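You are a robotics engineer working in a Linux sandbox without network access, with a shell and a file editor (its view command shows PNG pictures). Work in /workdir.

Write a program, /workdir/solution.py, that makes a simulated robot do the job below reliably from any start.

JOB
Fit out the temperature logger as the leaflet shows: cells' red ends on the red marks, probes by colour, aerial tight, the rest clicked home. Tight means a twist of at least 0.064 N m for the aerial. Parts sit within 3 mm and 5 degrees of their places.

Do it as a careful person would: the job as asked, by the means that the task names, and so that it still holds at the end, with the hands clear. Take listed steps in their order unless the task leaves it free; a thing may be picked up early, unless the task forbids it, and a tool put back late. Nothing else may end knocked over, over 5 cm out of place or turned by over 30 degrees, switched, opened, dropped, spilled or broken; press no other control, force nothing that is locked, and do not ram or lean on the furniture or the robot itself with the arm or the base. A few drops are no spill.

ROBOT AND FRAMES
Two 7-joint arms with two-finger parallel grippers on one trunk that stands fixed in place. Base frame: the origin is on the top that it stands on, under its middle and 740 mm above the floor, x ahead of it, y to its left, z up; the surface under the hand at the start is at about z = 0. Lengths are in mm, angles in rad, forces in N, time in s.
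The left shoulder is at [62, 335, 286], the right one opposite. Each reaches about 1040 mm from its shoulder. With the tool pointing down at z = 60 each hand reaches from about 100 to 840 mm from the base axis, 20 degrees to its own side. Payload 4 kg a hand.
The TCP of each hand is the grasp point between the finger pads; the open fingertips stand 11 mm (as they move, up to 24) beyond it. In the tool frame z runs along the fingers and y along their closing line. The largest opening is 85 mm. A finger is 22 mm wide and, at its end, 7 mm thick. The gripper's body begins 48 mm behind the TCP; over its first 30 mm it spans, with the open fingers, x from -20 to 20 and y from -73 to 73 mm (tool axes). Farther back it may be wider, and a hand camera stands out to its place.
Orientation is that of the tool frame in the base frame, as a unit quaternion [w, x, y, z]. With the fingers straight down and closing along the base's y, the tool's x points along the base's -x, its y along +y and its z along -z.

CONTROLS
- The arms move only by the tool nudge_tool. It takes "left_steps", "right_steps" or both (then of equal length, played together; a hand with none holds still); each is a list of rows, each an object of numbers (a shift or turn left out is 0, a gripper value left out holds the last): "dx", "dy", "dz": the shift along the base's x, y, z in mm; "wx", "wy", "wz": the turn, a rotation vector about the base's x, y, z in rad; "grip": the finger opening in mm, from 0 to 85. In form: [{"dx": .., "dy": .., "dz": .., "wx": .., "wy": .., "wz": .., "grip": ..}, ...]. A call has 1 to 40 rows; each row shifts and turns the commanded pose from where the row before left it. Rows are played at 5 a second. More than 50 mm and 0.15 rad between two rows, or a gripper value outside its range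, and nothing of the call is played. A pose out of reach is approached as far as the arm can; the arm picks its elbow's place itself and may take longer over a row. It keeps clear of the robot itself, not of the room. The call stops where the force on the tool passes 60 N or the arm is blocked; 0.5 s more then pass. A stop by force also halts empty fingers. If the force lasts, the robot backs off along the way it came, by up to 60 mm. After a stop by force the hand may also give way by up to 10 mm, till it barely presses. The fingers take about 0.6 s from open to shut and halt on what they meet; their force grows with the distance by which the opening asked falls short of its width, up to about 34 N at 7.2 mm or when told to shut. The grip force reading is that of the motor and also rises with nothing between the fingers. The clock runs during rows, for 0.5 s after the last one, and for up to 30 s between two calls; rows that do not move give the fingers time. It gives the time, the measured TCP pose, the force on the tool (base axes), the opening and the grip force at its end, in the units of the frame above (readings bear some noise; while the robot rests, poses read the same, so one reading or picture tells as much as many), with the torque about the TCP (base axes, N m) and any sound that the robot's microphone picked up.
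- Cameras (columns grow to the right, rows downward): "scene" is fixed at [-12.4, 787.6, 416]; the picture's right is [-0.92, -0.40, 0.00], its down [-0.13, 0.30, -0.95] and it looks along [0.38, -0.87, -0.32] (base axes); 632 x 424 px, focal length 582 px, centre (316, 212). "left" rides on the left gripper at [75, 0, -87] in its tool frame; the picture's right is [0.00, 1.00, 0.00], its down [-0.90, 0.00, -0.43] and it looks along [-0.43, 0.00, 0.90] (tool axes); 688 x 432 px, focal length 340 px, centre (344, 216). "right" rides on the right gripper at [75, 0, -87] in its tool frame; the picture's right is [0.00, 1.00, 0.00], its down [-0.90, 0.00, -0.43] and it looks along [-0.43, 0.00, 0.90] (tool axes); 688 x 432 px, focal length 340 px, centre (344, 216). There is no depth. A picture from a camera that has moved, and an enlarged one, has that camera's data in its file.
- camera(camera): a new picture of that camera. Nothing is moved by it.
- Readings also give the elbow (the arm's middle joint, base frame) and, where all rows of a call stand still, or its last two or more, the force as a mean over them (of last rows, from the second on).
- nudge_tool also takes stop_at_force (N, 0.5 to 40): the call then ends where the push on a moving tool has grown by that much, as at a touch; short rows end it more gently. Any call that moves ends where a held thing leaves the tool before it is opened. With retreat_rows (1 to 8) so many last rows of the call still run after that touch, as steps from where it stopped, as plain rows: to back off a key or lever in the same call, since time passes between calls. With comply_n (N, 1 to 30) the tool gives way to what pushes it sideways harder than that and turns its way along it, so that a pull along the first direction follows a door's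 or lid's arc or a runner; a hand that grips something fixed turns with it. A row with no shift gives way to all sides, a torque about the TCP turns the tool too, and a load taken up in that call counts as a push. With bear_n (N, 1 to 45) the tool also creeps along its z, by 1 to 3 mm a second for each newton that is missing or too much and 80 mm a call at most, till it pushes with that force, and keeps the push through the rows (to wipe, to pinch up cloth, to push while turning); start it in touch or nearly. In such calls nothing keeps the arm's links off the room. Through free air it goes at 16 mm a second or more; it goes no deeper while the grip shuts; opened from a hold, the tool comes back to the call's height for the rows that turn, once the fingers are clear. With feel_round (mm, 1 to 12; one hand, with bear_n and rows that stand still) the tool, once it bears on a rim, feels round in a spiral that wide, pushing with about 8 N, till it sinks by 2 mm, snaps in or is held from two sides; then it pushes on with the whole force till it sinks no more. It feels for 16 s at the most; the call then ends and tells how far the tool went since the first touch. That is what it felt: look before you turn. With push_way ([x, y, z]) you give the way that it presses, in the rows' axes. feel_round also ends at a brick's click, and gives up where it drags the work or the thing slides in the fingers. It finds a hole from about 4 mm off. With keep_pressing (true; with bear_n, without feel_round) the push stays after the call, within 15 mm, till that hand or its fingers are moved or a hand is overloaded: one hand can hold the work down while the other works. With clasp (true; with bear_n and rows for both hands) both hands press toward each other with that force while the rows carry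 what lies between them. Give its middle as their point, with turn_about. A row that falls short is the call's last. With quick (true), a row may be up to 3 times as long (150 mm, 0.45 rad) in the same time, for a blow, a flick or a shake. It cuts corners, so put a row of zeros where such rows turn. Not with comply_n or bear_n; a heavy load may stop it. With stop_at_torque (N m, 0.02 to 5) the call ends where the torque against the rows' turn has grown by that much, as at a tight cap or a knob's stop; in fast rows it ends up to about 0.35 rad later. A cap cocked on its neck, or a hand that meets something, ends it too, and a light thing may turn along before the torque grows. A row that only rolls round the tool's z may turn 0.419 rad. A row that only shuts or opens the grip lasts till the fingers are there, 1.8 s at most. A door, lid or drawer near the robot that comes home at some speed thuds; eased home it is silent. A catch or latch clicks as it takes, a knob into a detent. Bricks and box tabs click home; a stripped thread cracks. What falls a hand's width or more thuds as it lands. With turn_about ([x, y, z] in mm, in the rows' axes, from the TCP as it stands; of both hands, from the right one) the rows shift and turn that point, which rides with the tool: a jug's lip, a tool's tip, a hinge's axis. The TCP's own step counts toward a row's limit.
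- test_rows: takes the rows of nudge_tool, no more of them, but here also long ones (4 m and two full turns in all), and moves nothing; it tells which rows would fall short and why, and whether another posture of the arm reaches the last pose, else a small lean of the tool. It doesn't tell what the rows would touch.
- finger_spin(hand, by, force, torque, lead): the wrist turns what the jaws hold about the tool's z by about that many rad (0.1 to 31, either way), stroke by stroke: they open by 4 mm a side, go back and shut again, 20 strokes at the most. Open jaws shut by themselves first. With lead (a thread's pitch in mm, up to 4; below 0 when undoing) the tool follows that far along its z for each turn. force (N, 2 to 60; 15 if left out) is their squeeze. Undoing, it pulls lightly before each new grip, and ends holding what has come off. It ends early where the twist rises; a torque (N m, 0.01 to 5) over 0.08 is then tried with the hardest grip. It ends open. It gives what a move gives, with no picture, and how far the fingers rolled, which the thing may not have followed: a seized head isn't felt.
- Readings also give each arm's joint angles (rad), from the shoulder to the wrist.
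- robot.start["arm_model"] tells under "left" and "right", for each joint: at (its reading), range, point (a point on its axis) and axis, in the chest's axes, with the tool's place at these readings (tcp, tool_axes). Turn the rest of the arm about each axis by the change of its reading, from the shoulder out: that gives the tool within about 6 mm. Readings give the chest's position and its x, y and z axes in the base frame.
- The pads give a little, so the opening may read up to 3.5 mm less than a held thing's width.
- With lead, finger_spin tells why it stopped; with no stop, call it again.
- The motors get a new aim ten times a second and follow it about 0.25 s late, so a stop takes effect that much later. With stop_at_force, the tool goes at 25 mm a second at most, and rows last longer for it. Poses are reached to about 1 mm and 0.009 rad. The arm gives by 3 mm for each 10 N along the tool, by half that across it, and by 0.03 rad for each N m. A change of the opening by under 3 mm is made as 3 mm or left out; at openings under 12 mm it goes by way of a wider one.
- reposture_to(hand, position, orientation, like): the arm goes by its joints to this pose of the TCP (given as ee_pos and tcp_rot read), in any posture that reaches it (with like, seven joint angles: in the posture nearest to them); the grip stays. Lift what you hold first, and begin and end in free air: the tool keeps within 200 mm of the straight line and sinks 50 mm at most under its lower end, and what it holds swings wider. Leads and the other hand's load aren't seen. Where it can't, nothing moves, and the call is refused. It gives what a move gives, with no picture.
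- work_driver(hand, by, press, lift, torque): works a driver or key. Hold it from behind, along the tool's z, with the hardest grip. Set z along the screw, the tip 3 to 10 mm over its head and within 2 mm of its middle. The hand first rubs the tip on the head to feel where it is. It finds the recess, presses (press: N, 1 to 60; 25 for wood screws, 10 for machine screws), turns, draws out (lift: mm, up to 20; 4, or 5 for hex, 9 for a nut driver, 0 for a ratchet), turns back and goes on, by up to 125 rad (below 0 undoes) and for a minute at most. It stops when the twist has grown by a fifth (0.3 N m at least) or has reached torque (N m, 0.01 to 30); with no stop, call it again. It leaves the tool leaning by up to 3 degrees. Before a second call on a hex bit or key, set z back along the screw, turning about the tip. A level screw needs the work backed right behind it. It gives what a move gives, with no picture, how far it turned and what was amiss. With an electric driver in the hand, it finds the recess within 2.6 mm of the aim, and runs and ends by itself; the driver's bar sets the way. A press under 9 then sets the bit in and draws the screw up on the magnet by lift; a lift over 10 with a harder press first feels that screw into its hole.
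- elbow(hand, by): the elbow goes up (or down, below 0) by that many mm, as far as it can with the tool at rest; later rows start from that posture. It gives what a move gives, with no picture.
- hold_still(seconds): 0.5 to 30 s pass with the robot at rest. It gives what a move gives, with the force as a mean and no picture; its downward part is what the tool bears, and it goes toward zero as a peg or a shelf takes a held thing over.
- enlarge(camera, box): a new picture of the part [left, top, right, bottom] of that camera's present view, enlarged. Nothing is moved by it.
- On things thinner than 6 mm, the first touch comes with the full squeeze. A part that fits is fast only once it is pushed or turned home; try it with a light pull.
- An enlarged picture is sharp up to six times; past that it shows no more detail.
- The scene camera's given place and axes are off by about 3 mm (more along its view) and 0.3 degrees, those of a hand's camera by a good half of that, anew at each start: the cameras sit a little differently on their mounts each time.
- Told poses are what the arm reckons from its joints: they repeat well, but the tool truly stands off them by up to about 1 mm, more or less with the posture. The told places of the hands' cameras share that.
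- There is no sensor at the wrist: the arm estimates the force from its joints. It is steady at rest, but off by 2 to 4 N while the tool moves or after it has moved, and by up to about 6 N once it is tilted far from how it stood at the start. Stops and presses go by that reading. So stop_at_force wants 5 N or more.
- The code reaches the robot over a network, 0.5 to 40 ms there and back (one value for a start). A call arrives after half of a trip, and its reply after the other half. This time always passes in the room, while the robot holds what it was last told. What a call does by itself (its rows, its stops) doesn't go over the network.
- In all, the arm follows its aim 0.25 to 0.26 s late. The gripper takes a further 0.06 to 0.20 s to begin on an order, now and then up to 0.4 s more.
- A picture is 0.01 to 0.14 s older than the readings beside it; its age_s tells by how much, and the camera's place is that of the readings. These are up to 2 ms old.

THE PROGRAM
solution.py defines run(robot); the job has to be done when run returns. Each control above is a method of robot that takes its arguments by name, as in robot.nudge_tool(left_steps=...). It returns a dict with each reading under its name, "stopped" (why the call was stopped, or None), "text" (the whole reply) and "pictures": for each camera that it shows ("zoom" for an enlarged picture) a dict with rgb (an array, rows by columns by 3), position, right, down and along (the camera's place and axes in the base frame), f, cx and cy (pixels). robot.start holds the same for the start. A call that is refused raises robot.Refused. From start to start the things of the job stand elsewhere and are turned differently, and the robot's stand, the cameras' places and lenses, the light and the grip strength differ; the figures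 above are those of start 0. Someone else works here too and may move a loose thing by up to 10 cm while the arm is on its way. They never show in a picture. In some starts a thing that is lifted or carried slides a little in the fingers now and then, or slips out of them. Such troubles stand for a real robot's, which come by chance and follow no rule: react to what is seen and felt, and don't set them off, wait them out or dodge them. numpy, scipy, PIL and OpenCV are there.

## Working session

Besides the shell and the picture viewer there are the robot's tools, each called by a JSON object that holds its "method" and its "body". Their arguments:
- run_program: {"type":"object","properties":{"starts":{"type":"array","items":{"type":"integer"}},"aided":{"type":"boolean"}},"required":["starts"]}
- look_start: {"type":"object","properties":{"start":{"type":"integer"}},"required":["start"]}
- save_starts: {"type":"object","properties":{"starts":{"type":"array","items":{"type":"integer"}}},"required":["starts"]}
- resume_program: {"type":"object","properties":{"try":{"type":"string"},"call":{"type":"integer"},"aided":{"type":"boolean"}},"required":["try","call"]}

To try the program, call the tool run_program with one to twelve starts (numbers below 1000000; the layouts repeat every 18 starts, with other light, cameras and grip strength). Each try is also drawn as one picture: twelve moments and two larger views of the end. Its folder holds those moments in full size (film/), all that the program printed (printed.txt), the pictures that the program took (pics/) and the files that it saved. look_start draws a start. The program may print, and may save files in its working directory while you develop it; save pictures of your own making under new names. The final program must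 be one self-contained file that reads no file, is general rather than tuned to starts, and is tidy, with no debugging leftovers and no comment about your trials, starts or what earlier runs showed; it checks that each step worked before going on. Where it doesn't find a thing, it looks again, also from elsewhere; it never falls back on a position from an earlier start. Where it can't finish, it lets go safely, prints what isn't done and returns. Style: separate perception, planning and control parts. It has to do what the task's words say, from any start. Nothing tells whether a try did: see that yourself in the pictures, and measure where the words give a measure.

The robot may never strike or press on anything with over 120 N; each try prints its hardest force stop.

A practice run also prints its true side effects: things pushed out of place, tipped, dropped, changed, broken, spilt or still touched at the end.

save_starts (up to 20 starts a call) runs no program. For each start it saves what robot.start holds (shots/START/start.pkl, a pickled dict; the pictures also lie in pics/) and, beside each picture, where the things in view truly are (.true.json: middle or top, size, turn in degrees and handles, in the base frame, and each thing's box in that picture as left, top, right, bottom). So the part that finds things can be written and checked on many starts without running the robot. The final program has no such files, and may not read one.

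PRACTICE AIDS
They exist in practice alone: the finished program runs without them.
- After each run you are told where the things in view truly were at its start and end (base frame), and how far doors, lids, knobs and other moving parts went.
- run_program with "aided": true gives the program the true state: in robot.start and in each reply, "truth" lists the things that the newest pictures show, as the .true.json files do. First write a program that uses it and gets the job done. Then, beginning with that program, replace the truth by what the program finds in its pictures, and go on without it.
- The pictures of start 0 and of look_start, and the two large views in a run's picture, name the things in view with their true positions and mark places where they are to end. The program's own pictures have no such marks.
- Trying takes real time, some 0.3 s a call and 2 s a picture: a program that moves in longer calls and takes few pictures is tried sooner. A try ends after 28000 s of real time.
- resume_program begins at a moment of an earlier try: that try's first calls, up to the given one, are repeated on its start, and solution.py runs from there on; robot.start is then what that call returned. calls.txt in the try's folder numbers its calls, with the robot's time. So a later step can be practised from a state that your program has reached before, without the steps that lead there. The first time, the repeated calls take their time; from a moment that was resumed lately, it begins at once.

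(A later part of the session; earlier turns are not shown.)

```bash
cd /workdir && ls && wc -l src/* && cat build.py && python build.py && cat dev/sum.sh dev/bad.sh dev/drop.py
```

```text
build.py
dev
pics
runs
shots
solution.py
src
src_bak1
src_bak2
src_bak3
src_bak4
src_bak5
start0
view
   137 src/a_geometry.py
   362 src/b_models.py
   619 src/c_perception.py
   496 src/d_planning.py
   638 src/e_control.py
  2252 total
import sys,re
parts=[open(f'/workdir/src/{n}.py').read().strip('\n') for n in ('a_geometry','b_models','c_perception','d_planning','e_control')]
s='\n\n\n'.join(parts)+'\n'
if 'final' in sys.argv: s=''.join(l for l in s.splitlines(True) if not l.rstrip().endswith('# DEV'))
else:
    s+=open('/workdir/dev/log.py').read()
    for a in sys.argv[1:]: s+='\n'+open(a).read()
open('/workdir/solution.py','w').write(s); compile(s,'solution.py','exec'); print(len(s.splitlines()),'lines')
2339 lines
#!/bin/bash
# one line per move with anything unusual
for d in runs/$1_start*; do python3 - $d <<'PY'
import sys,re
d=sys.argv[1]; out=[]; cur=None
LIM={'cell':9.5,'cover':22,'display':9.5,'stick':8.5,'aerial':6,'probe':8.5}
for l in open(d+'/log.txt'):
    m=re.match(r'\[(\d+)[^\]]*\] (.*)',l)
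    if not m: continue
    n,t=m.groups(); nums=lambda s:[float(x) for x in re.search(r'\[(.*?)\]',s).group(1).split()]
    if t.startswith('move') and t.split()[-1]=='None': out.append(f'{n}:NOMOVE')
    elif t.startswith('shove'): out.append(f'{n}:shove')
    elif t.startswith('inspected') and 'False' in t: out.append(f'{n}:{t}')
    elif t.startswith('move'):
        cur=re.match(r'move (.*?) (left|right)',t).group(1); lean=re.search(r'lean (\S+)',t).group(1); cost=float(re.search(r'cost (\S+)',t).group(1))
        tag=f"{cur}({lean})"
        if cost>3: out.append(f"{n}:{tag} cost{cost}")
    elif t.startswith('touch'):
        v=nums(t)
        if v[2]>LIM[cur.split()[-1]]: out.append(f"{n}:{tag} touch{v[2]}")
    elif t.startswith('felt'): out.append(f"{n}:felt{nums(t)} clicks{t.split()[-1]}")
    elif t.startswith('pushed') and t.split()[-1]=='0': out.append(f"{n}:{tag} noclick{nums(t)[2]}")
    elif t.startswith('in hand') and 'SLID' in t: out.append(f"{n}:{tag} SLID")
    elif t.startswith('pressed'): out.append(f"{n}:{t[:50]}")
    elif t.startswith('spin'): out.append('spin'+('T' if 'twist' in t else '-')+'/'.join(t.split()[-3:-1]))
    elif t.startswith('Setback') or t.startswith('Not fit'): out.append(f"{n}:{t[:70]}")
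    elif t.startswith(('short','no way')): out.append(f"{n}:{t[:18]}")
    elif t.startswith(('find','track')) and ' False ' in t and int(n)>90: out.append(f"{n}:miss {t.split('[')[0]}{re.search(r'(\S+) False',t).group(1)}")
    elif t.startswith('misfit') and t.split()[-1]=='True':
        a,b,c=map(float,t.split()[-4:-1])
        if a>1.5 or abs(b)>1.8 or c>0.04: out.append(f"{n}:{t}")
    elif t.startswith('reply') and re.search('thud|crack|overload|blocked',t): out.append(f"{n}:{t[:90]}")
print(d.split('start')[1],'; '.join(out))
PY
done
#!/bin/bash
# lists finds that were refused or wrong
for d in runs/$1_start*; do python3 - $d <<'PY'
import sys,re
d=sys.argv[1]
for l in open(d+'/log.txt'):
    if ' find ' in l or ' track ' in l or 'Setback' in l or 'calibrate' in l:
        m=re.search(r'ERR\[(.*?)\]',l); e=max(abs(float(x)) for x in m.group(1).split()) if m else 0
        if 'False' in l or e>7 or 'Setback' in l: print(d.split('start')[1],l.strip()[:130])
PY
done
# ---- practice only: lets parts go at random moments of the carry
_DROP = dict(plan=None, seen=0, last=None)
_play = Arm.play
def _dplay(self, rows, **options):
    D = _DROP
    if D["plan"] is None:
        D["rng"] = rng = np.random.default_rng(int(self.first_view.rgb.sum()))
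        names = ["cover", rng.choice(["second cell", "display", "memory stick"]), *rng.choice(["aerial", "aerial", "purple probe", "green probe", "yellow probe", "red probe"], 2, replace=False)]
        D["plan"] = {str(n): "across" for n in names}
    if self.load and not options and self.load.part.name in D["plan"]:
        name = self.load.part.name; when = D["plan"][name]
        tot = np.array([[r.get(k, 0) for k in ("dx", "dy", "dz")] for r in rows]).sum(0)
        if when == "lift" and abs(tot[2] - 22) < 0.1 or when == "across" and math.hypot(*tot[:2]) > 80:
            k = int(D["rng"].integers(0, min(38, len(rows)) - 5)) if when == "across" else 1
            rows = [dict(r) for r in rows]
            rows[k]["grip"] = float(self.load.width + 5); rows[k + 4]["grip"] = 0.0
            del D["plan"][name]
            if D["rng"].random() < 0.4: D["last"] = name
            note("DROP", name, when, k, len(rows), self.pose[:3, 3], tot)
            try:
                return _play(self, rows, **options)
            finally:
                _call(self.link, name)
    return _play(self, rows, **options)
def _call(link, name):
    for k in range(2):
        r = link.robot.camera(camera="scene"); heard("camera", {"camera": "scene"}, r)
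        note("LIES", name, [(t["centre"], t.get("tilt")) for t in r["truth"] if t["name"] == _NAMES.get(name, name)], link.readings["left_ee_pos"], link.readings["right_ee_pos"])
        if k == 0: r = link.robot.hold_still(seconds=4); heard("hold_still", {}, r)
Arm.play = _dplay
_next_move = next_move
def next_move(planners, relief, part, seat):
    if _DROP["last"] == part.name:
        _DROP["last"] = None
        if best_shove(planners, relief, part.kind, part.pose): return None
    return _next_move(planners, relief, part, seat)
```

```bash
cd /workdir && cat src/a_geometry.py src/b_models.py
```

```text
"""Fits out the temperature logger: cells, cover, display, memory stick, aerial, probes.

The file has five parts: geometry, models, perception, planning and control.
Lengths are in mm, angles in rad, forces in N. A pose is a 4 x 4 matrix.
"""
import collections
import contextlib
import functools
import itertools
import math
from dataclasses import dataclass

import cv2
import numpy as np
from scipy.ndimage import gaussian_filter
from scipy.spatial import ConvexHull
from scipy.spatial.transform import Rotation

# =====================================================================================
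# Geometry
# =====================================================================================

X, Y, Z = np.eye(3)


def unit(v):
    v = np.asarray(v, float)
    return v / np.maximum(np.linalg.norm(v, axis=-1, keepdims=True), 1e-12)


def wrap(angle):
    return (angle + math.pi) % math.tau - math.pi


def rot(vector):
    """The rotation matrix of a rotation vector."""
    return cv2.Rodrigues(np.asarray(vector, float))[0]


def rotvec(matrix):
    return Rotation.from_matrix(matrix[:3, :3]).as_rotvec()


def rot_between(a, b):
    """The smallest rotation that takes direction a to direction b."""
    axis = np.cross(a, b)
    if np.linalg.norm(axis) < 1e-9:
        axis = np.cross(a, X if abs(unit(a)[0]) < 0.9 else Y)
    return rot(unit(axis) * angle_between(a, b))


def angle_between(a, b):
    return math.acos(float(np.clip(unit(a) @ unit(b), -1, 1)))


def frame(rotation=None, place=(0, 0, 0)):
    pose = np.eye(4)
    if rotation is not None:
        pose[:3, :3] = rotation
    pose[:3, 3] = place
    return pose


def flat(x, y, z, yaw=0.0):
    return frame(rot(Z * yaw), (x, y, z))


def inverse(pose):
    return frame(pose[:3, :3].T, -pose[:3, :3].T @ pose[:3, 3])


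def carry(pose, points):
    """Points of a frame, expressed in its parent."""
    return np.asarray(points, float) @ pose[:3, :3].T + pose[:3, 3]


def shifted(pose, by):
    return frame(pose[:3, :3], pose[:3, 3] + by)


def turned_about(pose, rotation, pivot):
    """The pose after a turn about a point of its own frame."""
    after = rotation @ pose[:3, :3]
    return frame(after, carry(pose, pivot) - after @ pivot)


def yaw_of(pose):
    return math.atan2(pose[1, 0], pose[0, 0])


def distance(a, b):
    return float(np.linalg.norm(a[:3, 3] - b[:3, 3]))


def turn_between(a, b):
    return float(np.linalg.norm(rotvec(a[:3, :3] @ b[:3, :3].T)))


def is_over(a, b):
    """Whether the first pose is the second one, only higher."""
    return math.hypot(*(a - b)[:2, 3]) < 2 and a[2, 3] > b[2, 3] and turn_between(a, b) < 0.03


def ramp(value, zero_at, one_at):
    return np.clip((value - zero_at) / (one_at - zero_at), 0, 1)


def disc(radius):
    return cv2.getStructuringElement(cv2.MORPH_ELLIPSE, (2 * radius + 1,) * 2)


TOOL_DOWN = np.diag([-1.0, 1.0, -1.0])
CAMERA_PLACE = np.array([75.0, 0.0, -87.0])


def tool_rotation(heading, lean=(0, 0, 0)):
    """Fingers down with the camera facing along heading, then leant by a level rotation vector."""
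    return rot(lean) @ rot(Z * heading) @ TOOL_DOWN


def heading_and_lean(pose):
    lean = rot_between(-Z, pose[:3, 2])
    return yaw_of(lean.T @ pose[:3, :3] @ TOOL_DOWN), rotvec(lean)


def tool_line(start, end, extra_turns=0, step=15.0, turn_step=0.1):
    """Tool poses on a straight line; the heading goes the short way, plus whole extra turns."""
    heading, lean = heading_and_lean(start)
    end_heading, end_lean = heading_and_lean(end)
    spin = wrap(end_heading - heading) + math.tau * extra_turns
    turn = abs(spin) + np.linalg.norm(end_lean - lean)
    count = max(1, math.ceil(distance(start, end) / step), math.ceil(turn / turn_step))
    return [frame(tool_rotation(heading + s * spin, lean + s * (end_lean - lean)),
                  start[:3, 3] + s * (end[:3, 3] - start[:3, 3]))
            for s in np.arange(1, count + 1) / count]




# =====================================================================================
# Models
# =====================================================================================

PLAIN, PRINT, DARK, WHITE, BEIGE, SCREEN, RED, ORANGE, YELLOW, GREEN, TEAL, PURPLE = range(12)
NOTHING = -1


class Solid:
    """A convex body of one colour. A very thin one stands for a printed mark.

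    A glossy face loses its colour when it is seen at less than the glancing angle.
    """

    def __init__(self, colour, corners, glancing=0.0):
        hull = ConvexHull(corners)
        self.colour, self.glancing = colour, glancing
        self.corners = hull.points[hull.vertices]
        self.centre = (self.corners.min(0) + self.corners.max(0)) / 2
        self.radius = np.linalg.norm(self.corners - self.centre, axis=1).max()
        self.triangles = hull.points[hull.simplices]
        self.planes, self.face_of = np.unique(hull.equations.round(5) + 0.0, axis=0,
                                              return_inverse=True)
        pairs = [(i, k, j) for i, others in enumerate(hull.neighbors) for k, j in enumerate(others)
                 if self.face_of[i] < self.face_of[j]]
        self.edges = np.array([np.delete(self.triangles[i], k, axis=0) for i, k, _ in pairs])
        self.edge_faces = np.array([self.face_of[[i, j]] for i, _, j in pairs])

    def heights(self, points):
        """How far points lie above the plane of each face."""
        return points @ self.planes[:, :3].T + self.planes[:, 3]

    def cast(self, origins, directions):
        """How far each ray goes before it enters the solid; infinite where it misses."""
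        slope = directions @ self.planes[:, :3].T
        slope[np.abs(slope) < 1e-9] = 1e-9
        reach = -self.heights(origins) / slope
        enter = np.where(slope < 0, reach, 0).max(1)
        return np.where(enter < np.where(slope > 0, reach, np.inf).min(1), enter, np.inf)

    def skin(self, spacing):
        """Points spread evenly over the surface, with their normals and the area of each."""
        a, b, c = self.triangles.transpose(1, 0, 2)
        areas = np.cumsum(np.linalg.norm(np.cross(b - a, c - a), axis=1) / 2)
        count = max(10, int(areas[-1] / spacing ** 2))
        steps = np.arange(count) + 0.5
        which = np.searchsorted(areas, steps * areas[-1] / count)
        u, v = np.outer((0.7548777, 0.5698403), steps)[..., None] % 1
        u, v = np.where(u + v > 1, (1 - u, 1 - v), (u, v))
        points = a[which] + u * (b - a)[which] + v * (c - a)[which]
        return points, self.planes[self.face_of[which], :3], np.full(count, areas[-1] / count)

    def wires(self, spacing):
        """Points along all edges."""
        return np.concatenate([np.linspace(a, b, 2 + int(np.linalg.norm(b - a) / spacing))
                               for a, b in self.edges])

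    def outline(self, eye, spacing):
        """Points on the outline as seen from the eye, and the direction of the edge at each."""
        facing = self.heights(eye)[self.edge_faces] > self.glancing * np.linalg.norm(eye - self.centre)
        starts, ends = self.edges[facing[:, 0] != facing[:, 1]].transpose(1, 0, 2)
        seen = np.linalg.norm(np.cross(ends - starts, unit(starts - eye)), axis=1)
        if not len(seen):
            return np.empty((0, 3)), np.empty((0, 3))
        total = np.cumsum(seen)
        marks = np.arange(spacing / 2, total[-1], spacing)
        which = np.searchsorted(total, marks)
        share = ((total[which] - marks) / seen[which])[:, None]
        return ends[which] + share * (starts - ends)[which], unit(ends - starts)[which]


def block(colour, size, centre, bevel=0.0, glancing=0.0):
    corners = [np.multiply(signs, np.divide(size, 2) - bevel * (1 - keep))
               for signs in itertools.product((-1, 1), repeat=3) for keep in np.eye(3)]
    return Solid(colour, np.add(corners, centre), glancing)


def slab(colour, size, centre, radius):
    """A block whose upright edges are rounded."""
    width, depth, height = np.divide(size, 2) - (radius, radius, 0)
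    arc = [(width + radius * math.cos(a), depth + radius * math.sin(a), height)
           for a in np.linspace(0, math.pi / 2, 4)]
    return Solid(colour, [np.multiply(signs, point) + centre for point in arc
                          for signs in itertools.product((-1, 1), repeat=3)])


def turned(colour, profile, x=0.0, y=0.0, sides=24):
    """A solid of revolution about an upright axis; the profile lists radius and height."""
    angles = (np.arange(sides) + 0.5) * math.tau / sides
    grow = 1 + (math.pi / sides) ** 2 / 3
    return Solid(colour, [(x + grow * r * math.cos(a), y + grow * r * math.sin(a), z)
                          for r, z in profile for a in angles])


def patch(colour, width, depth, x, y, z):
    return block(colour, (width, depth, 0.04), (x, y, z + 0.02))


def spot(colour, diameter, x, y, z):
    return turned(colour, [(diameter / 2, z), (diameter / 2, z + 0.04)], x, y)


class Shape:
    """Solids that move as one."""

    def __init__(self, solids):
        self.solids = solids
        self.corners = np.concatenate([solid.corners for solid in solids])
        self.centre = (self.corners.min(0) + self.corners.max(0)) / 2
        self.radius = np.linalg.norm(self.corners - self.centre, axis=1).max()

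    def cast(self, origins, directions):
        """The distance and the colour of what each ray meets first."""
        origins = np.broadcast_to(origins, directions.shape)
        reach, colour = np.full(len(directions), np.inf), np.full(len(directions), NOTHING)
        close = np.flatnonzero(passes_near(self, origins, directions))
        for solid in self.solids if len(close) else ():
            rays = close[passes_near(solid, origins[close], directions[close])]
            if len(rays):
                hit = solid.cast(origins[rays], directions[rays])
                first = hit < reach[rays]
                reach[rays[first]], colour[rays[first]] = hit[first], solid.colour
        return reach, colour

    def holds(self, points, margin=0.0):
        """Which points lie inside, or within the margin."""
        return np.any([solid.heights(points).max(1) < margin for solid in self.solids], axis=0)

    def cloud(self):
        """Surface points, close enough for checks on room."""
        step = max(3.0, self.radius / 20)
        return thinned(np.concatenate([solid.wires(step) for solid in self.solids]
                                      + [solid.skin(1.5 * step)[0] for solid in self.solids]), step / 3)


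def passes_near(body, origins, directions):
    offset = body.centre - origins
    along = np.einsum("ij,ij->i", offset, directions)
    return np.einsum("ij,ij->i", offset, offset) - along ** 2 < body.radius ** 2


def thinned(points, spacing):
    return points[np.unique((points / spacing).round(), axis=0, return_index=True)[1]]


def tip_reach(gap):
    """How far the fingertips stand beyond the TCP."""
    return math.sqrt(57.1 ** 2 - (gap / 2 - 5.6) ** 2) - 32.9


def link(half_width, radius, start, end):
    """A bar of the finger linkage between two (y, z) points."""
    ring = [(radius * math.cos(a), radius * math.sin(a)) for a in np.arange(8) * math.tau / 8]
    return Solid(DARK, [(x, y + dy, z + dz) for x in (-half_width, half_width)
                        for y, z in (start, end) for dy, dz in ring])


HAND_BODY = Shape([
    block(DARK, (40, 84, 52), (0, 0, -74)), block(DARK, (24, 44, 38), (-45, 0, -102)),
    block(DARK, (30, 32, 32), (81, 0, -98)), block(DARK, (35, 32, 20), (52, 0, -115)),
    block(DARK, (52, 90, 35), (56, 0, -152)), turned(DARK, [(38, -100), (38, -145)], sides=12),
    turned(DARK, [(48, -145), (56, -300), (56, -360)], sides=12)])


@functools.cache
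def fingers(gap):
    """Both fingers with their linkages, in the tool frame; the gap is a whole number."""
    tip, solids = tip_reach(gap), []
    for side in (-1, 1):
        face = side * gap / 2
        elbow = (face + side * 27, tip - 49)
        knuckle = (side * (57.5 + 0.1 * gap), -63.5 - 0.29 * gap)
        pad = [(x * width, face + side * y, tip - z) for x in (-1, 1) for y in (0, 7)
               for width, z in ((9.5, 0), (11, 1.5), (11, 37.5))]
        solids += [Solid(DARK, pad), block(DARK, (15, 5.5, 42), (0, face + side * 9.75, tip - 28)),
                   link(19.5, 6.5, (face + side * 6.5, tip - 43), (side * 13, -78)),
                   link(13, 6, (face + side * 6.5, tip - 43), elbow),
                   link(13, 6, elbow, knuckle), link(13, 6, knuckle, (side * 30, -85))]
    return Shape(solids)


STAND = Shape([turned(PLAIN, [(58, 0), (58, 800)], 60, y, 12) for y in (-330, 330)]
              + [turned(PLAIN, [(54, 0), (54, 45), (45, 85)], sides=12),
                 block(PLAIN, (182, 62, 32), (-27, 0, 94)),
                 Solid(PLAIN, [(x + back, y, z) for x in (-20, 20) for y in (-20, 20)
                               for back, z in ((0, 100), (-150, 800))])])
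WALL = Shape([block(PLAIN, (400, 1600, 800), (200, 0, 400))])
UNKNOWN = Shape([block(PLAIN, (500, 1200, 270), (550, 0, 135))])


@dataclass
class Handling:
    """How a part is held and fitted.

    grips: the axes along which the jaws can close on it, each with its width there.
    parks: the directions that may point down when it is laid on the bare table, the best first.
    depth: how far over its seat it can first meet the case.
    entry: how far over its seat it meets nothing if it is well aimed.
    force: the push that takes it home.  lean: the most that the hand may lean while it is fitted.
    top: the point that the fingertips press on, and their opening for that.
    spare_grips: grips on a thin piece of it, good only for getting it out of a tight place.
    """
    grips: tuple
    parks: tuple
    depth: float
    entry: float
    force: float
    lean: float
    top: tuple
    spare_grips: tuple = ()


class Kind(Shape):
    """What a thing looks like and how it can lie.

    keys: groups of colours that it is first picked out by.  proof: the support that a sighting needs.
    downs: the directions, in its own frame, that point down when it rests.
    spins: how many turns about its z leave it looking the same.
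    level: the height of its frame, for a thing that always stands flat on the table.
    """

    def __init__(self, solids, keys, proof, downs=(-Z,), spins=1, handling=None, level=None):
        super().__init__(solids)
        self.keys, self.proof, self.handling, self.level = keys, proof, handling, level
        self.downs = unit(downs)
        self.rests = [rot_between(down, -Z) for down in self.downs]
        self.twins = np.array([flat(0, 0, 0, k * math.tau / spins) for k in range(spins)])
        self.is_round = spins > 4

    def underside(self, pose):
        """Of the directions that can point down at rest, the one that does so most in the pose."""
        downs = np.concatenate([carry(twin, self.downs) for twin in self.twins])
        return downs[(downs @ pose[2, :3]).argmin()]

    def unrolled(self, pose):
        """The pose with a round part's roll taken out."""
        if self.is_round:
            return pose @ flat(0, 0, 0, math.atan2(-pose[2, 1], -pose[2, 0]))
        return pose

    def levelled(self, pose):
        """The nearest pose in which the thing could rest on a level top."""
        pose = self.unrolled(pose)
        return turned_about(pose, rot_between(pose[:3, :3] @ self.underside(pose), -Z), self.centre)

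    def slant(self, pose):
        """How far the thing is turned from that pose of rest."""
        return turn_between(self.levelled(pose), self.unrolled(pose))

    def nearest_twin(self, pose, like):
        """Of the poses that look the same as the first, the one turned least from the second."""
        relative = pose[:3, :3].T @ like[:3, :3]
        spin = math.atan2(relative[1, 0] - relative[0, 1], relative[0, 0] + relative[1, 1])
        step = 1e-6 if self.is_round else math.tau / len(self.twins)
        return pose @ flat(0, 0, 0, step * round(spin / step))

    def flecks(self):
        """Open surface points: their places, normals, areas and colours."""
        parts = []
        for solid in self.solids:
            points, normals, areas = solid.skin(min(self.radius / 6, solid.radius / 2.5))
            keep = ~self.holds(points + 0.02 * normals) & (solid.colour != PLAIN)
            parts.append((points[keep], normals[keep], areas[keep],
                          np.full(keep.sum(), solid.colour)))
        return [np.concatenate(column) for column in zip(*parts)]


CASE_HEIGHT = 37.0
SOCKETS = {PURPLE: (30, 40), GREEN: (-8, 40), YELLOW: (-46, 40), RED: (-84, 40)}
DISPLAY_SLOT, STICK_SLOT, STUD, BAY_Y, BAY_XS = (-55, -5), (30, -5), (84, 40), -51, (28.5, -28.5)


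def case_solids():
    solids = [slab(WHITE, (210.4, 150.4, 2.5), (0, -2, -1.25), 3),
              slab(PLAIN, (210, 150, CASE_HEIGHT - 2.5), (0, -2, -1.25 - CASE_HEIGHT / 2), 3),
              patch(DARK, 34.5, 16.5, *DISPLAY_SLOT, 0), patch(DARK, 22.3, 14.9, *STICK_SLOT, 0),
              turned(PLAIN, [(6.2, 0), (6.2, 3.3)], *STUD, 6), turned(PLAIN, [(3, 3), (3, 10.5)], *STUD)]
    solids += [spot(colour, 24.6, x, y, 0) for colour, (x, y) in SOCKETS.items()]
    solids += [block(DARK, (5.2, 24.7, 19), (x, BAY_Y, 9.5)) for x in (-57.1, 0, 57.1)]
    for x in BAY_XS:
        solids += [patch(DARK, 50.5, 21.6, x + 0.8, BAY_Y, 0), patch(RED, 13.5, 18.7, x + 17.6, BAY_Y, 0.04)]
        solids += [block(DARK, (5.7, 3.3, 12), (x + dx, BAY_Y + dy, 6))
                   for dx in (-20, 20) for dy in (-15.2, 15.2)]
    return solids


def probe_kind(colour):
    return Kind([turned(PLAIN, [(2.4, -14), (3, -13.4), (3, 0)]),
                 turned(colour, [(7.4, 0), (7.9, 0.6), (7.9, 26.5), (3.4, 33.5)]),
                 turned(PLAIN, [(2.5, 33.5), (2.5, 71.3), (1.2, 72.8)])],
                [[colour]], 0.33, (-Z, X), 24, Handling(((Y, 15.8),), (X,), 15, 9, 22, 0.9, ((0, 0, 31), 9), ((Y, 5),)))


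CASE = Kind(case_solids(), [[PURPLE], [GREEN], [YELLOW]], 0.27, level=CASE_HEIGHT)
CELL = Kind([turned(DARK, [(12.4, -25), (13, -24.4), (13, 12.2)]),
             turned(RED, [(13, 12.2), (13, 23.8)]), turned(PLAIN, [(3.5, 23.8), (3.5, 25)])],
            [[RED]], 0.33, (X, -Z), 24, Handling(((Y, 26), (Z, 50)), (X,), 20, 12, 16, 0.45, ((-13, 0, 0), 0)))
COVER = Kind([block(TEAL, (128, 42, 32), (0, 0, 16), 0.8, 0.2), patch(PLAIN, 122, 36, 0, 0, -0.04)],
             [[TEAL]], 0.33, (-Z, Y, Z, X), 2, Handling(((Y, 42), (Z, 32)), (-Z, X, Y, Z), 26, 22, 22, 0.3, ((0, 0, 32), 0)))
DISPLAY = Kind([block(DARK, (54, 34, 16), (0, 0, 8), 1.1), block(PLAIN, (24, 6, 8), (0, 0, -4)),
                patch(SCREEN, 46.5, 18.5, 0, 4.7, 16)]
               + [spot(ORANGE, 6, x, -10.8, 16) for x in (-13.6, 0, 13.6)],
               [[DARK, SCREEN, ORANGE], [SCREEN]], 0.4,
               (-Z, (0, 0.55, -1), (0, -0.55, -1), Y, -Y, X, -X, Z), 1,
               Handling(((X, 54), (Y, 34)), ((0, 0.55, -1), (0, -0.55, -1), Y, -Y, Z), 9, 8, 23, 0.7, ((0, 5, 16), 0)))
STICK = Kind([block(ORANGE, (19, 12, 34), (0, 0, 17), 0.9), block(PLAIN, (12, 4.5, 11), (0, 0, -5.5))],
             [[ORANGE]], 0.33, (Y, X, -Z, Z), 2, Handling(((X, 19), (Y, 12), (Z, 45)), (Y, X), 12, 8, 20, 0.9, ((0, 0, 34), 0)))
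AERIAL = Kind([turned(DARK, [(8.5, 0), (8.5, 19), (5.7, 29.5)]),
               turned(DARK, [(5.7, 29.5), (4.4, 83), (3.2, 84.6), (1.2, 85)])],
              [[DARK]], 0.55, (-Z, X), 24, Handling(((Y, 17),), (-Z, X), 8, 6, 8, 0.05, ((0, 0, 15), 28), ((Y, 10),)))
PROBES = {colour: probe_kind(colour) for colour in SOCKETS}
PROBE_BOARD = Kind([block(BEIGE, (169.5, 169.5, 10), (0, 0, 5)), slab(PLAIN, (144, 22, 16), (0, 58, 18), 3),
                    slab(PLAIN, (48, 28, 10), (-40, -35, 15), 3), patch(DARK, 26, 8, -40, -35, 20),
                    slab(PLAIN, (24, 16, 14), (50, -48, 17), 3), patch(DARK, 13.5, 6.5, 50, -48, 24)],
                   [[BEIGE]], 0.3, level=0)
BATTERY_BOARD = Kind([block(BEIGE, (159.5, 169.5, 10), (0, 0, 5))], [[BEIGE]], 0.3, spins=2, level=0)
LEAFLET = Kind([Solid(PRINT, [(x, y + back, z) for x in (-210, 210) for back in (0, 0.5)
                              for y, z in ((-95.6, 0), (53.9, 266))])], [], 0.3, level=0)
SHADES = {
    CASE: [Solid(DARK, [(x * (105 + spread), y * (75 + spread) - 2, z) for x, y in ends
                        for spread, z in ((0, -3), (0, -CASE_HEIGHT), (8, -CASE_HEIGHT))])
           for ends in itertools.pairwise([(1, 1), (1, -1), (-1, -1), (-1, 1), (1, 1)])],
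    LEAFLET: [Solid(DARK, [(x, y, z) for x in (-215, 215) for y, z in ((-95, 0), (54, 266), (140, 0))])]}


@dataclass(eq=False)
class Thing:
    """One thing on the table; its pose is None while it isn't known, and doubtful if it wants a look.

    Its strictness scales the proof that a sighting of it needs; it is eased when searches fail.
    A part also has a seat, the pose that it is to end in, in the case's frame. It is fast once it
    has been pushed or screwed home, and fitted once it has been seen in its seat after that.
    """
    name: str
    kind: Shape
    pose: np.ndarray = None
    last_place: np.ndarray = None
    doubtful: bool = True
    strictness: float = 1.0
    seat: np.ndarray = None
    fast: bool = False
    fitted: bool = False

    @property
    def middle(self):
        return carry(self.pose, self.kind.centre)


def job_parts():
    """The parts in the leaflet's order."""
    cells = [Thing(f"{name} cell", CELL, seat=frame(rot(Y * math.pi / 2), (x, BAY_Y, 12)))
             for name, x in zip(("first", "second"), BAY_XS)]
    probes = [Thing(f"{name} probe", PROBES[colour], seat=flat(*SOCKETS[colour], -1))
              for name, colour in (("purple", PURPLE), ("green", GREEN), ("yellow", YELLOW), ("red", RED))]
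    return [*cells, Thing("cover", COVER, seat=flat(0, BAY_Y, -1)),
            Thing("display", DISPLAY, seat=flat(*DISPLAY_SLOT, -1)),
            Thing("memory stick", STICK, seat=flat(*STICK_SLOT, -1)),
            Thing("aerial", AERIAL, seat=flat(*STUD, 2.5)), *probes]
```

```bash
cd /workdir && sed -n 1,330p src/c_perception.py
```

```text
# =====================================================================================
# Perception
# =====================================================================================

HUES = {RED: (357, 9, 14), ORANGE: (19, 8, 13), YELLOW: (42, 10, 15), GREEN: (138, 22, 32),
        TEAL: (189, 12, 20), PURPLE: (276, 22, 34)}


def likeness(pixels):
    """How well pixels fit each colour, from 0 to 1. The fourth channel is the light round about."""
    red, green, blue, around = np.moveaxis(pixels, -1, 0)
    hue, saturation, value = cv2.split(cv2.cvtColor(pixels[..., :3].copy(), cv2.COLOR_RGB2HSV))
    vivid = ramp(saturation * value / (value + 15), 0.33, 0.52)
    warmth = (red - blue) / (red + blue + 20) - 0.125 * np.log((value + 1) / 130)
    greenness = (green - 0.7 * red - 0.3 * blue) / (value + 20)
    relative = (value + 10) / (around + 10)
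    like = np.empty((12, *value.shape), np.float32)
    for colour, (middle, inner, outer) in HUES.items():
        like[colour] = vivid * ramp(np.abs((hue - middle + 180) % 360 - 180), outer, inner)
    dark = np.maximum(ramp(value, 45, 25), ramp(relative, 0.75, 0.5) * ramp(value, 115, 75))
    like[DARK] = dark * (1 - like[RED:].max(0))
    like[WHITE] = like[PRINT] = ramp(relative, 0.85, 1.15) * (1 - vivid)
    like[SCREEN] = ramp(greenness, 0.02, 0.06) * (1 - vivid) * (1 - dark)
    like[BEIGE] = ramp(warmth, 0.03, 0.09) * (1 - vivid) * (1 - like[SCREEN]) * (1 - dark)
    like[PLAIN] = 0.7 - 0.4 * vivid
    return like


class Camera:
    """What has been learnt about one hand's camera: its colour cast and its error of mounting."""

    def __init__(self):
        self.cast = np.ones(3, np.float32)
        self.error = np.eye(4)

    def balance(self, views):
        """Takes the middle colour of the table top for grey."""
        pixels = np.concatenate([view.rgb[:270:4, 120:560:4].reshape(-1, 3) for view in views])
        pixels = pixels[(pixels.mean(1) > 60) & (pixels.max(1) < 235)].astype(np.float32)
        if len(pixels):
            self.cast = np.median(pixels / pixels.mean(1, keepdims=True), axis=0)


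class View:
    """One picture of a hand's camera, with the place of the camera, the fingers and their load."""

    def __init__(self, picture, camera, tool, gap, held=None):
        self.rgb, self.camera, self.focal = picture["rgb"], camera, picture["f"]
        self.centre = np.array([picture["cx"], picture["cy"]]) - 0.5
        self.told = frame(np.transpose([picture[k] for k in ("right", "down", "along")]),
                          picture["position"])
        self.tool = tool
        self.hand = [Thing("fingers", fingers(round(gap)), tool)] + ([held] if held else [])

    @property
    def pose(self):
        return self.told @ self.camera.error

    def project(self, points):
        pose = self.pose
        local = (points - pose[:3, 3]) @ pose[:3, :3]
        return self.centre + self.focal * local[..., :2] / np.maximum(local[..., 2:], 1)

    def contains(self, places, margin=0):
        return np.all((places > margin) & (places < np.array(self.rgb.shape[1::-1]) - 1 - margin), -1)

    def scale(self, points):
        """Pixels to the millimetre at the points."""
        return self.focal / np.maximum((points - self.pose[:3, 3]) @ self.pose[:3, 2], 1)

    def pixels(self):
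        colours = cv2.GaussianBlur(self.rgb / self.camera.cast, (0, 0), 0.6)
        small = cv2.resize(colours.max(2), None, fx=1 / 8, fy=1 / 8, interpolation=cv2.INTER_AREA)
        around = cv2.GaussianBlur(small, (0, 0), 25 * self.focal / max(self.told[2, 3], 150) / 8)
        return np.dstack([colours, cv2.resize(around, self.rgb.shape[1::-1])])

    def colours(self):
        half = cv2.resize(self.pixels, None, fx=0.5, fy=0.5, interpolation=cv2.INTER_AREA)
        like, grey = likeness(half), half[..., :3].mean(2)
        lines = ramp(cv2.morphologyEx(grey, cv2.MORPH_BLACKHAT, disc(2)) / (grey + 30), 0.06, 0.15)
        like[PRINT] = ramp(cv2.GaussianBlur(lines, (0, 0), 6), 0.01, 0.07)
        glare = ramp(half[..., :3].min(2), 190, 230)
        return np.maximum(2 * like - 1, 0.8 * glare - 1).astype(np.float16)

    def shadow(self, solids, pose):
        """The part of the half-size picture that the solids cover."""
        mask = np.zeros(self.colours.shape[1:], np.uint8)
        for solid in solids:
            points = carry(pose, solid.corners if solid.radius < 100 else solid.wires(40))
            points = points[self.scale(points) < self.focal / 15]
            if len(points) > 2:
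                corners = (self.project(points) / 2).round().astype(np.int32)
                cv2.fillConvexPoly(mask, cv2.convexHull(corners), 1)
        return cv2.dilate(mask, disc(2)) > 0

    def evidence(self, palette, others):
        """For each colour, a half-size map from -1 to 1 that leaves out what others account for."""
        screens = self.hand + [thing for thing in others if thing.kind in (LEAFLET, STAND)]
        unseen = np.any([self.shadow(thing.kind.solids, thing.pose) for thing in screens], axis=0)
        maps = np.where(unseen, 0, self.colours[palette]).astype(np.float32)
        for colour, shown in zip(palette, maps):
            for thing in others:
                alike = [solid for solid in thing.kind.solids if colour in (solid.colour, PRINT)]
                taken = self.shadow(alike, thing.pose)
                if colour == DARK and thing.kind in SHADES:
                    taken |= self.shadow(SHADES[thing.kind], thing.pose)
                shown[taken] = np.minimum(shown[taken], -0.2)
            if colour == DARK:
                np.minimum(shown, 0.5, out=shown)
        maps[:, [0, -1]] = maps[:, :, [0, -1]] = 0
        return maps


class Search:
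    """A rough search for one kind of thing, by where its colours show in several views."""

    def __init__(self, kind, views, others):
        self.kind, self.views = kind, views
        self.palette, self.codes = np.unique(kind.flecks[3], return_inverse=True)
        self.maps = [view.evidence(self.palette, others) for view in views]
        self.random = np.random.default_rng(0)

    @staticmethod
    def _cells(view, maps, points):
        places = (view.project(points) / 2 + 0.25).astype(np.int32)
        return np.clip(places[..., 1], 0, maps.shape[1] - 1), np.clip(places[..., 0], 0, maps.shape[2] - 1)

    def score(self, poses):
        """The area over which each pose agrees with the pictures, less that where it doesn't."""
        if len(poses) > 300:
            return np.concatenate([self.score(poses[i:i + 300]) for i in range(0, len(poses), 300)])
        points, normals, areas, _ = self.kind.flecks
        turned_back = poses[:, :3, :3].transpose(0, 2, 1)
        places = points @ turned_back + poses[:, None, :3, 3]
        total = np.zeros(len(poses))
        for view, maps in zip(self.views, self.maps):
            eyes = (turned_back @ (view.pose[:3, 3] - poses[:, :3, 3])[..., None])[..., 0]
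            facing = np.maximum(unit(eyes - self.kind.centre) @ normals.T, 0)
            total += (facing * maps[(self.codes, *self._cells(view, maps, places))]) @ areas
        return total - np.abs(total) * ramp(self._lowest(poses), -3, -15)

    def _lowest(self, poses):
        return (poses[:, 2, :3] @ self.kind.corners.T).min(1) + poses[:, 2, 3]

    def peaks(self, key, low, high):
        """The places between two corners where the key colours stand out in most views."""
        grain = max(np.median(np.ptp(solid.corners, axis=0)) / 3
                    for solid in self.kind.solids if solid.colour in key)
        step = max(grain / 2, (high - low)[:2].max() / 250)
        grid = np.stack(np.meshgrid(*(np.arange(a, b, d) for a, b, d in zip(
            low, high, (step, step, 9))), indexing="ij"), -1)
        shown = np.array([maps[np.isin(self.palette, key)].max(0)[self._cells(view, maps, grid)]
                          for view, maps in zip(self.views, self.maps)])
        votes = np.maximum(shown, 0).sum(0) ** 2 / (1 + np.abs(shown).sum(0))
        near, far = (gaussian_filter(votes, (size / step, size / step, 0.7), mode="nearest")
                     for size in (grain, 3 * grain))
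        votes = near - 0.8 * far
        best = votes.max(2)
        rows, columns = np.nonzero((best >= cv2.dilate(best, disc(3))) & (best > 0.02 * best.max()))
        order = np.argsort(-best[rows, columns])[:8 if DARK in key else 4]
        return [grid[i, j, votes[i, j].argmax()] for i, j in zip(rows[order], columns[order])]

    def guesses(self, key, place):
        """Every way of lying that puts the key colours on the place."""
        points, normals, areas, colours = self.kind.flecks
        poses = []
        for rest in self.kind.rests:
            weights = areas * np.isin(colours, key) * np.maximum(normals @ rest[2] + 0.5, 1e-6)
            anchor = weights @ points / weights.sum()
            spun = self.kind.is_round and abs(rest[2, 2]) > 0.9
            count = 1 if spun else 24 if self.kind.level is None else 72
            for yaw in np.arange(count) * math.tau / count:
                rotation = rot(Z * yaw) @ rest
                poses.append(frame(rotation, place - rotation @ anchor))
        return poses

    def climb(self, poses, widths, tries):
        """Improves poses by trying small random changes of them."""
        freedom = np.array([1, 1, 1, 1, 1, 1] if self.kind.level is None else [1, 1, 0, 0, 0, 1])
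        sizes = freedom * np.repeat([1, 1 / self.kind.radius], 3) * max(1, self.kind.radius / 60)
        for width in widths:
            changes = self.random.normal(size=(len(poses), tries, 6)) * sizes * width
            changes[:, 0] = 0
            trials = changed(np.repeat(poses, tries, 0), changes.reshape(-1, 6), self.kind.centre)
            order = np.argsort(-self.score(trials).reshape(-1, tries))[:, :tries // 8, None]
            poses = changed(poses, np.take_along_axis(changes, order, 1).mean(1), self.kind.centre)
        return poses

    def distinct(self, poses, count):
        """The best of the poses, no two of them alike."""
        poses, chosen = poses[np.argsort(-self.score(poses))], []
        while len(poses) and len(chosen) < count:
            chosen.append(poses[0])
            poses = poses[mismatch(self.kind, poses[0], poses) > 0.35 * self.kind.radius]
        return np.array(chosen)

    def best(self, guesses, count):
        poses = np.array(guesses)
        if self.kind.level is None:
            poses[:, 2, 3] -= np.minimum(self._lowest(poses), 0)
        else:
            poses[:, 2, 3] = self.kind.level
        for share, widths, tries in ((8, (6, 4), 24), (2, (4, 3, 2, 1.5, 1), 40)):
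            poses = self.climb(self.distinct(poses, share * count), widths, tries)
        return self.distinct(poses, count)


def changed(poses, changes, pivot):
    """Each pose after its change: a shift, and a turn about a point of its own frame."""
    after = poses.copy()
    after[:, :3, :3] = Rotation.from_rotvec(changes[:, 3:]).as_matrix() @ poses[:, :3, :3]
    after[:, :3, 3] += changes[:, :3] + (poses - after)[:, :3, :3] @ pivot
    return after


def mismatch(kind, pose, others):
    """About how far the points of a thing lie apart in two poses, its symmetry allowed for."""
    relative = inverse(pose) @ others
    cosine = relative[..., 2, 2] if kind.is_round else np.max(
        [np.trace(relative @ twin, axis1=-2, axis2=-1) / 2 - 1 for twin in kind.twins], axis=0)
    apart = relative[..., :3, :] @ np.append(kind.centre, 1) - kind.centre
    return np.linalg.norm(apart, axis=-1) + 0.7 * kind.radius * np.arccos(np.clip(cosine, -1, 1))


def first_met(things, eye, points):
    """The distance and colour of what lies first on the lines from the eye through the points."""
    directions = unit(points - eye)
    reach, colour = np.full(len(points), np.inf), np.full(len(points), NOTHING)
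    for thing in things:
        hit, met = thing.kind.cast(carry(inverse(thing.pose), eye), directions @ thing.pose[:3, :3])
        colour = np.where(hit < reach, met, colour)
        reach = np.minimum(hit, reach)
    return reach, colour


class Outline:
    """The edges that a thing in a given pose should show in a view."""

    def __init__(self, kind, pose, view, others):
        eye = view.pose[:3, 3]
        spacing = max(min(kind.radius / 22, 3), 2 / view.scale(carry(pose, kind.centre)))
        pieces = []
        for solid in kind.solids:
            points, edges = solid.outline(carry(inverse(pose), eye), spacing)
            points, centre = carry(pose, points), carry(pose, solid.centre)
            outward = unit(np.cross(edges @ pose[:3, :3].T, points - eye))
            outward *= np.sign(np.einsum("ij,ij->i", outward, points - centre))[:, None]
            pieces.append((points, outward, np.full(len(points), solid.colour)))
        points, outward, inside = (np.concatenate(column) for column in zip(*pieces))
        framed = view.contains(view.project(points), 4)
        points, outward, inside = points[framed], outward[framed], inside[framed]
        probes = np.concatenate([points - 0.3 * outward, points + 0.6 * outward])
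        own, own_colour = (v.reshape(2, -1) for v in first_met([Thing("", kind, pose)], eye, probes))
        others = [thing for thing in view.hand if thing.kind is not kind] + others
        met, colour = (v.reshape(2, -1) for v in first_met(others, eye, probes))
        reach = np.linalg.norm(points - eye, axis=1)
        outside = np.where(own[1] < met[1] + 2, own_colour[1],
                           np.where(colour[1] == inside, inside, NOTHING))
        in_sight = (own_colour[0] == inside) & (own[0] > reach - 5) & (met.min(0) > reach - 4)
        keep = in_sight & (outside != inside)
        self.view, self.spacing = view, spacing
        self.length = spacing * (in_sight if kind.solids[0].glancing else keep).sum()
        self.points, self.outward = points[keep], outward[keep]
        self.inside, self.outside = inside[keep], outside[keep]

    def match(self, reach):
        """For each point the three best edges within the reach: how far outward, and how good."""
        if not len(self.points):
            return np.zeros((0, 3)), np.zeros((0, 3))
        view, index = self.view, np.arange(len(self.points))
        places = view.project(self.points)
        along = unit(view.project(self.points + np.cross(
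            self.outward, unit(self.points - view.pose[:3, 3]))) - places)
        across = along[:, ::-1] * (1, -1)
        scale = np.einsum("ij,ij->i", view.project(self.points + self.outward) - places, across)
        across, scale = across * np.sign(scale)[:, None], np.maximum(np.abs(scale), 1e-3)
        half = math.ceil(reach * np.median(scale)) + 1
        steps = np.arange(-half - 3, half + 4)
        lines = (places[:, None] + steps[:, None] * across[:, None]).astype(np.float32)
        profile = sum(cv2.remap(view.pixels, lines + (side * along[:, None]).astype(np.float32), None,
                                cv2.INTER_LINEAR, borderMode=cv2.BORDER_REPLICATE)
                      for side in (-1.5, 0, 1.5)) / 3
        slope = np.linalg.norm(profile[:, 4:-2, :3] - profile[:, 2:-4, :3], axis=2)
        contrast = slope / (profile[:, 3:-3, :3].mean(2) + 25)
        like = likeness(profile)
        inner = like[self.inside, index]
        outer = np.where((self.outside > PRINT)[:, None], like[self.outside, index],
                         np.where((self.inside == PLAIN)[:, None], 1, 1 - inner))
        quality = (contrast / (contrast + 0.15) * (0.1 + 0.9 * inner[:, :-6])
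                   * (0.3 + 0.7 * outer[:, 6:]))
        padded = np.pad(slope, ((0, 0), (1, 1)), constant_values=1e6)
        quality *= (slope >= padded[:, :-2]) & (slope > padded[:, 2:])
        best, index = np.argsort(-quality, axis=1)[:, :3], index[:, None]
        before, at, after = (padded[index, best + k] for k in range(3))
        fine = np.clip((after - before) / np.maximum(4 * at - 2 * before - 2 * after, 1e-6), -0.5, 0.5)
        return (steps[3:-3][best] + fine) / scale[:, None], quality[index, best]


@dataclass
class Sighting:
    """A pose with its support: how well the edges in sight bear it out, and how long they are."""
    pose: np.ndarray
    support: float
    length: float

    @property
    def merit(self):
        return (self.support - 0.2) * self.length


def judge(kind, pose, views, others):
    total = judged = length = 0.0
    for view in views:
        outline = Outline(kind, pose, view, others)
        tolerance = 0.5 + 1 / view.scale(carry(pose, kind.centre))
        offsets, quality = outline.match(1.5 * tolerance)
        total += outline.spacing * (quality / (1 + (offsets / tolerance) ** 4)).max(1).sum()
        judged += outline.spacing * len(offsets)
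        length += outline.length
    return Sighting(pose, total / max(judged, 2 * kind.radius), length)


def leeway(shifts, turns, axes=None):
    """The stiffness with which a fit is held to its first guess, from how far off that may be."""
    axes = np.kron(np.eye(2), np.eye(3) if axes is None else axes[:3, :3])
    return axes @ np.diag(np.concatenate([shifts, turns]) ** -2.0) @ axes.T
```

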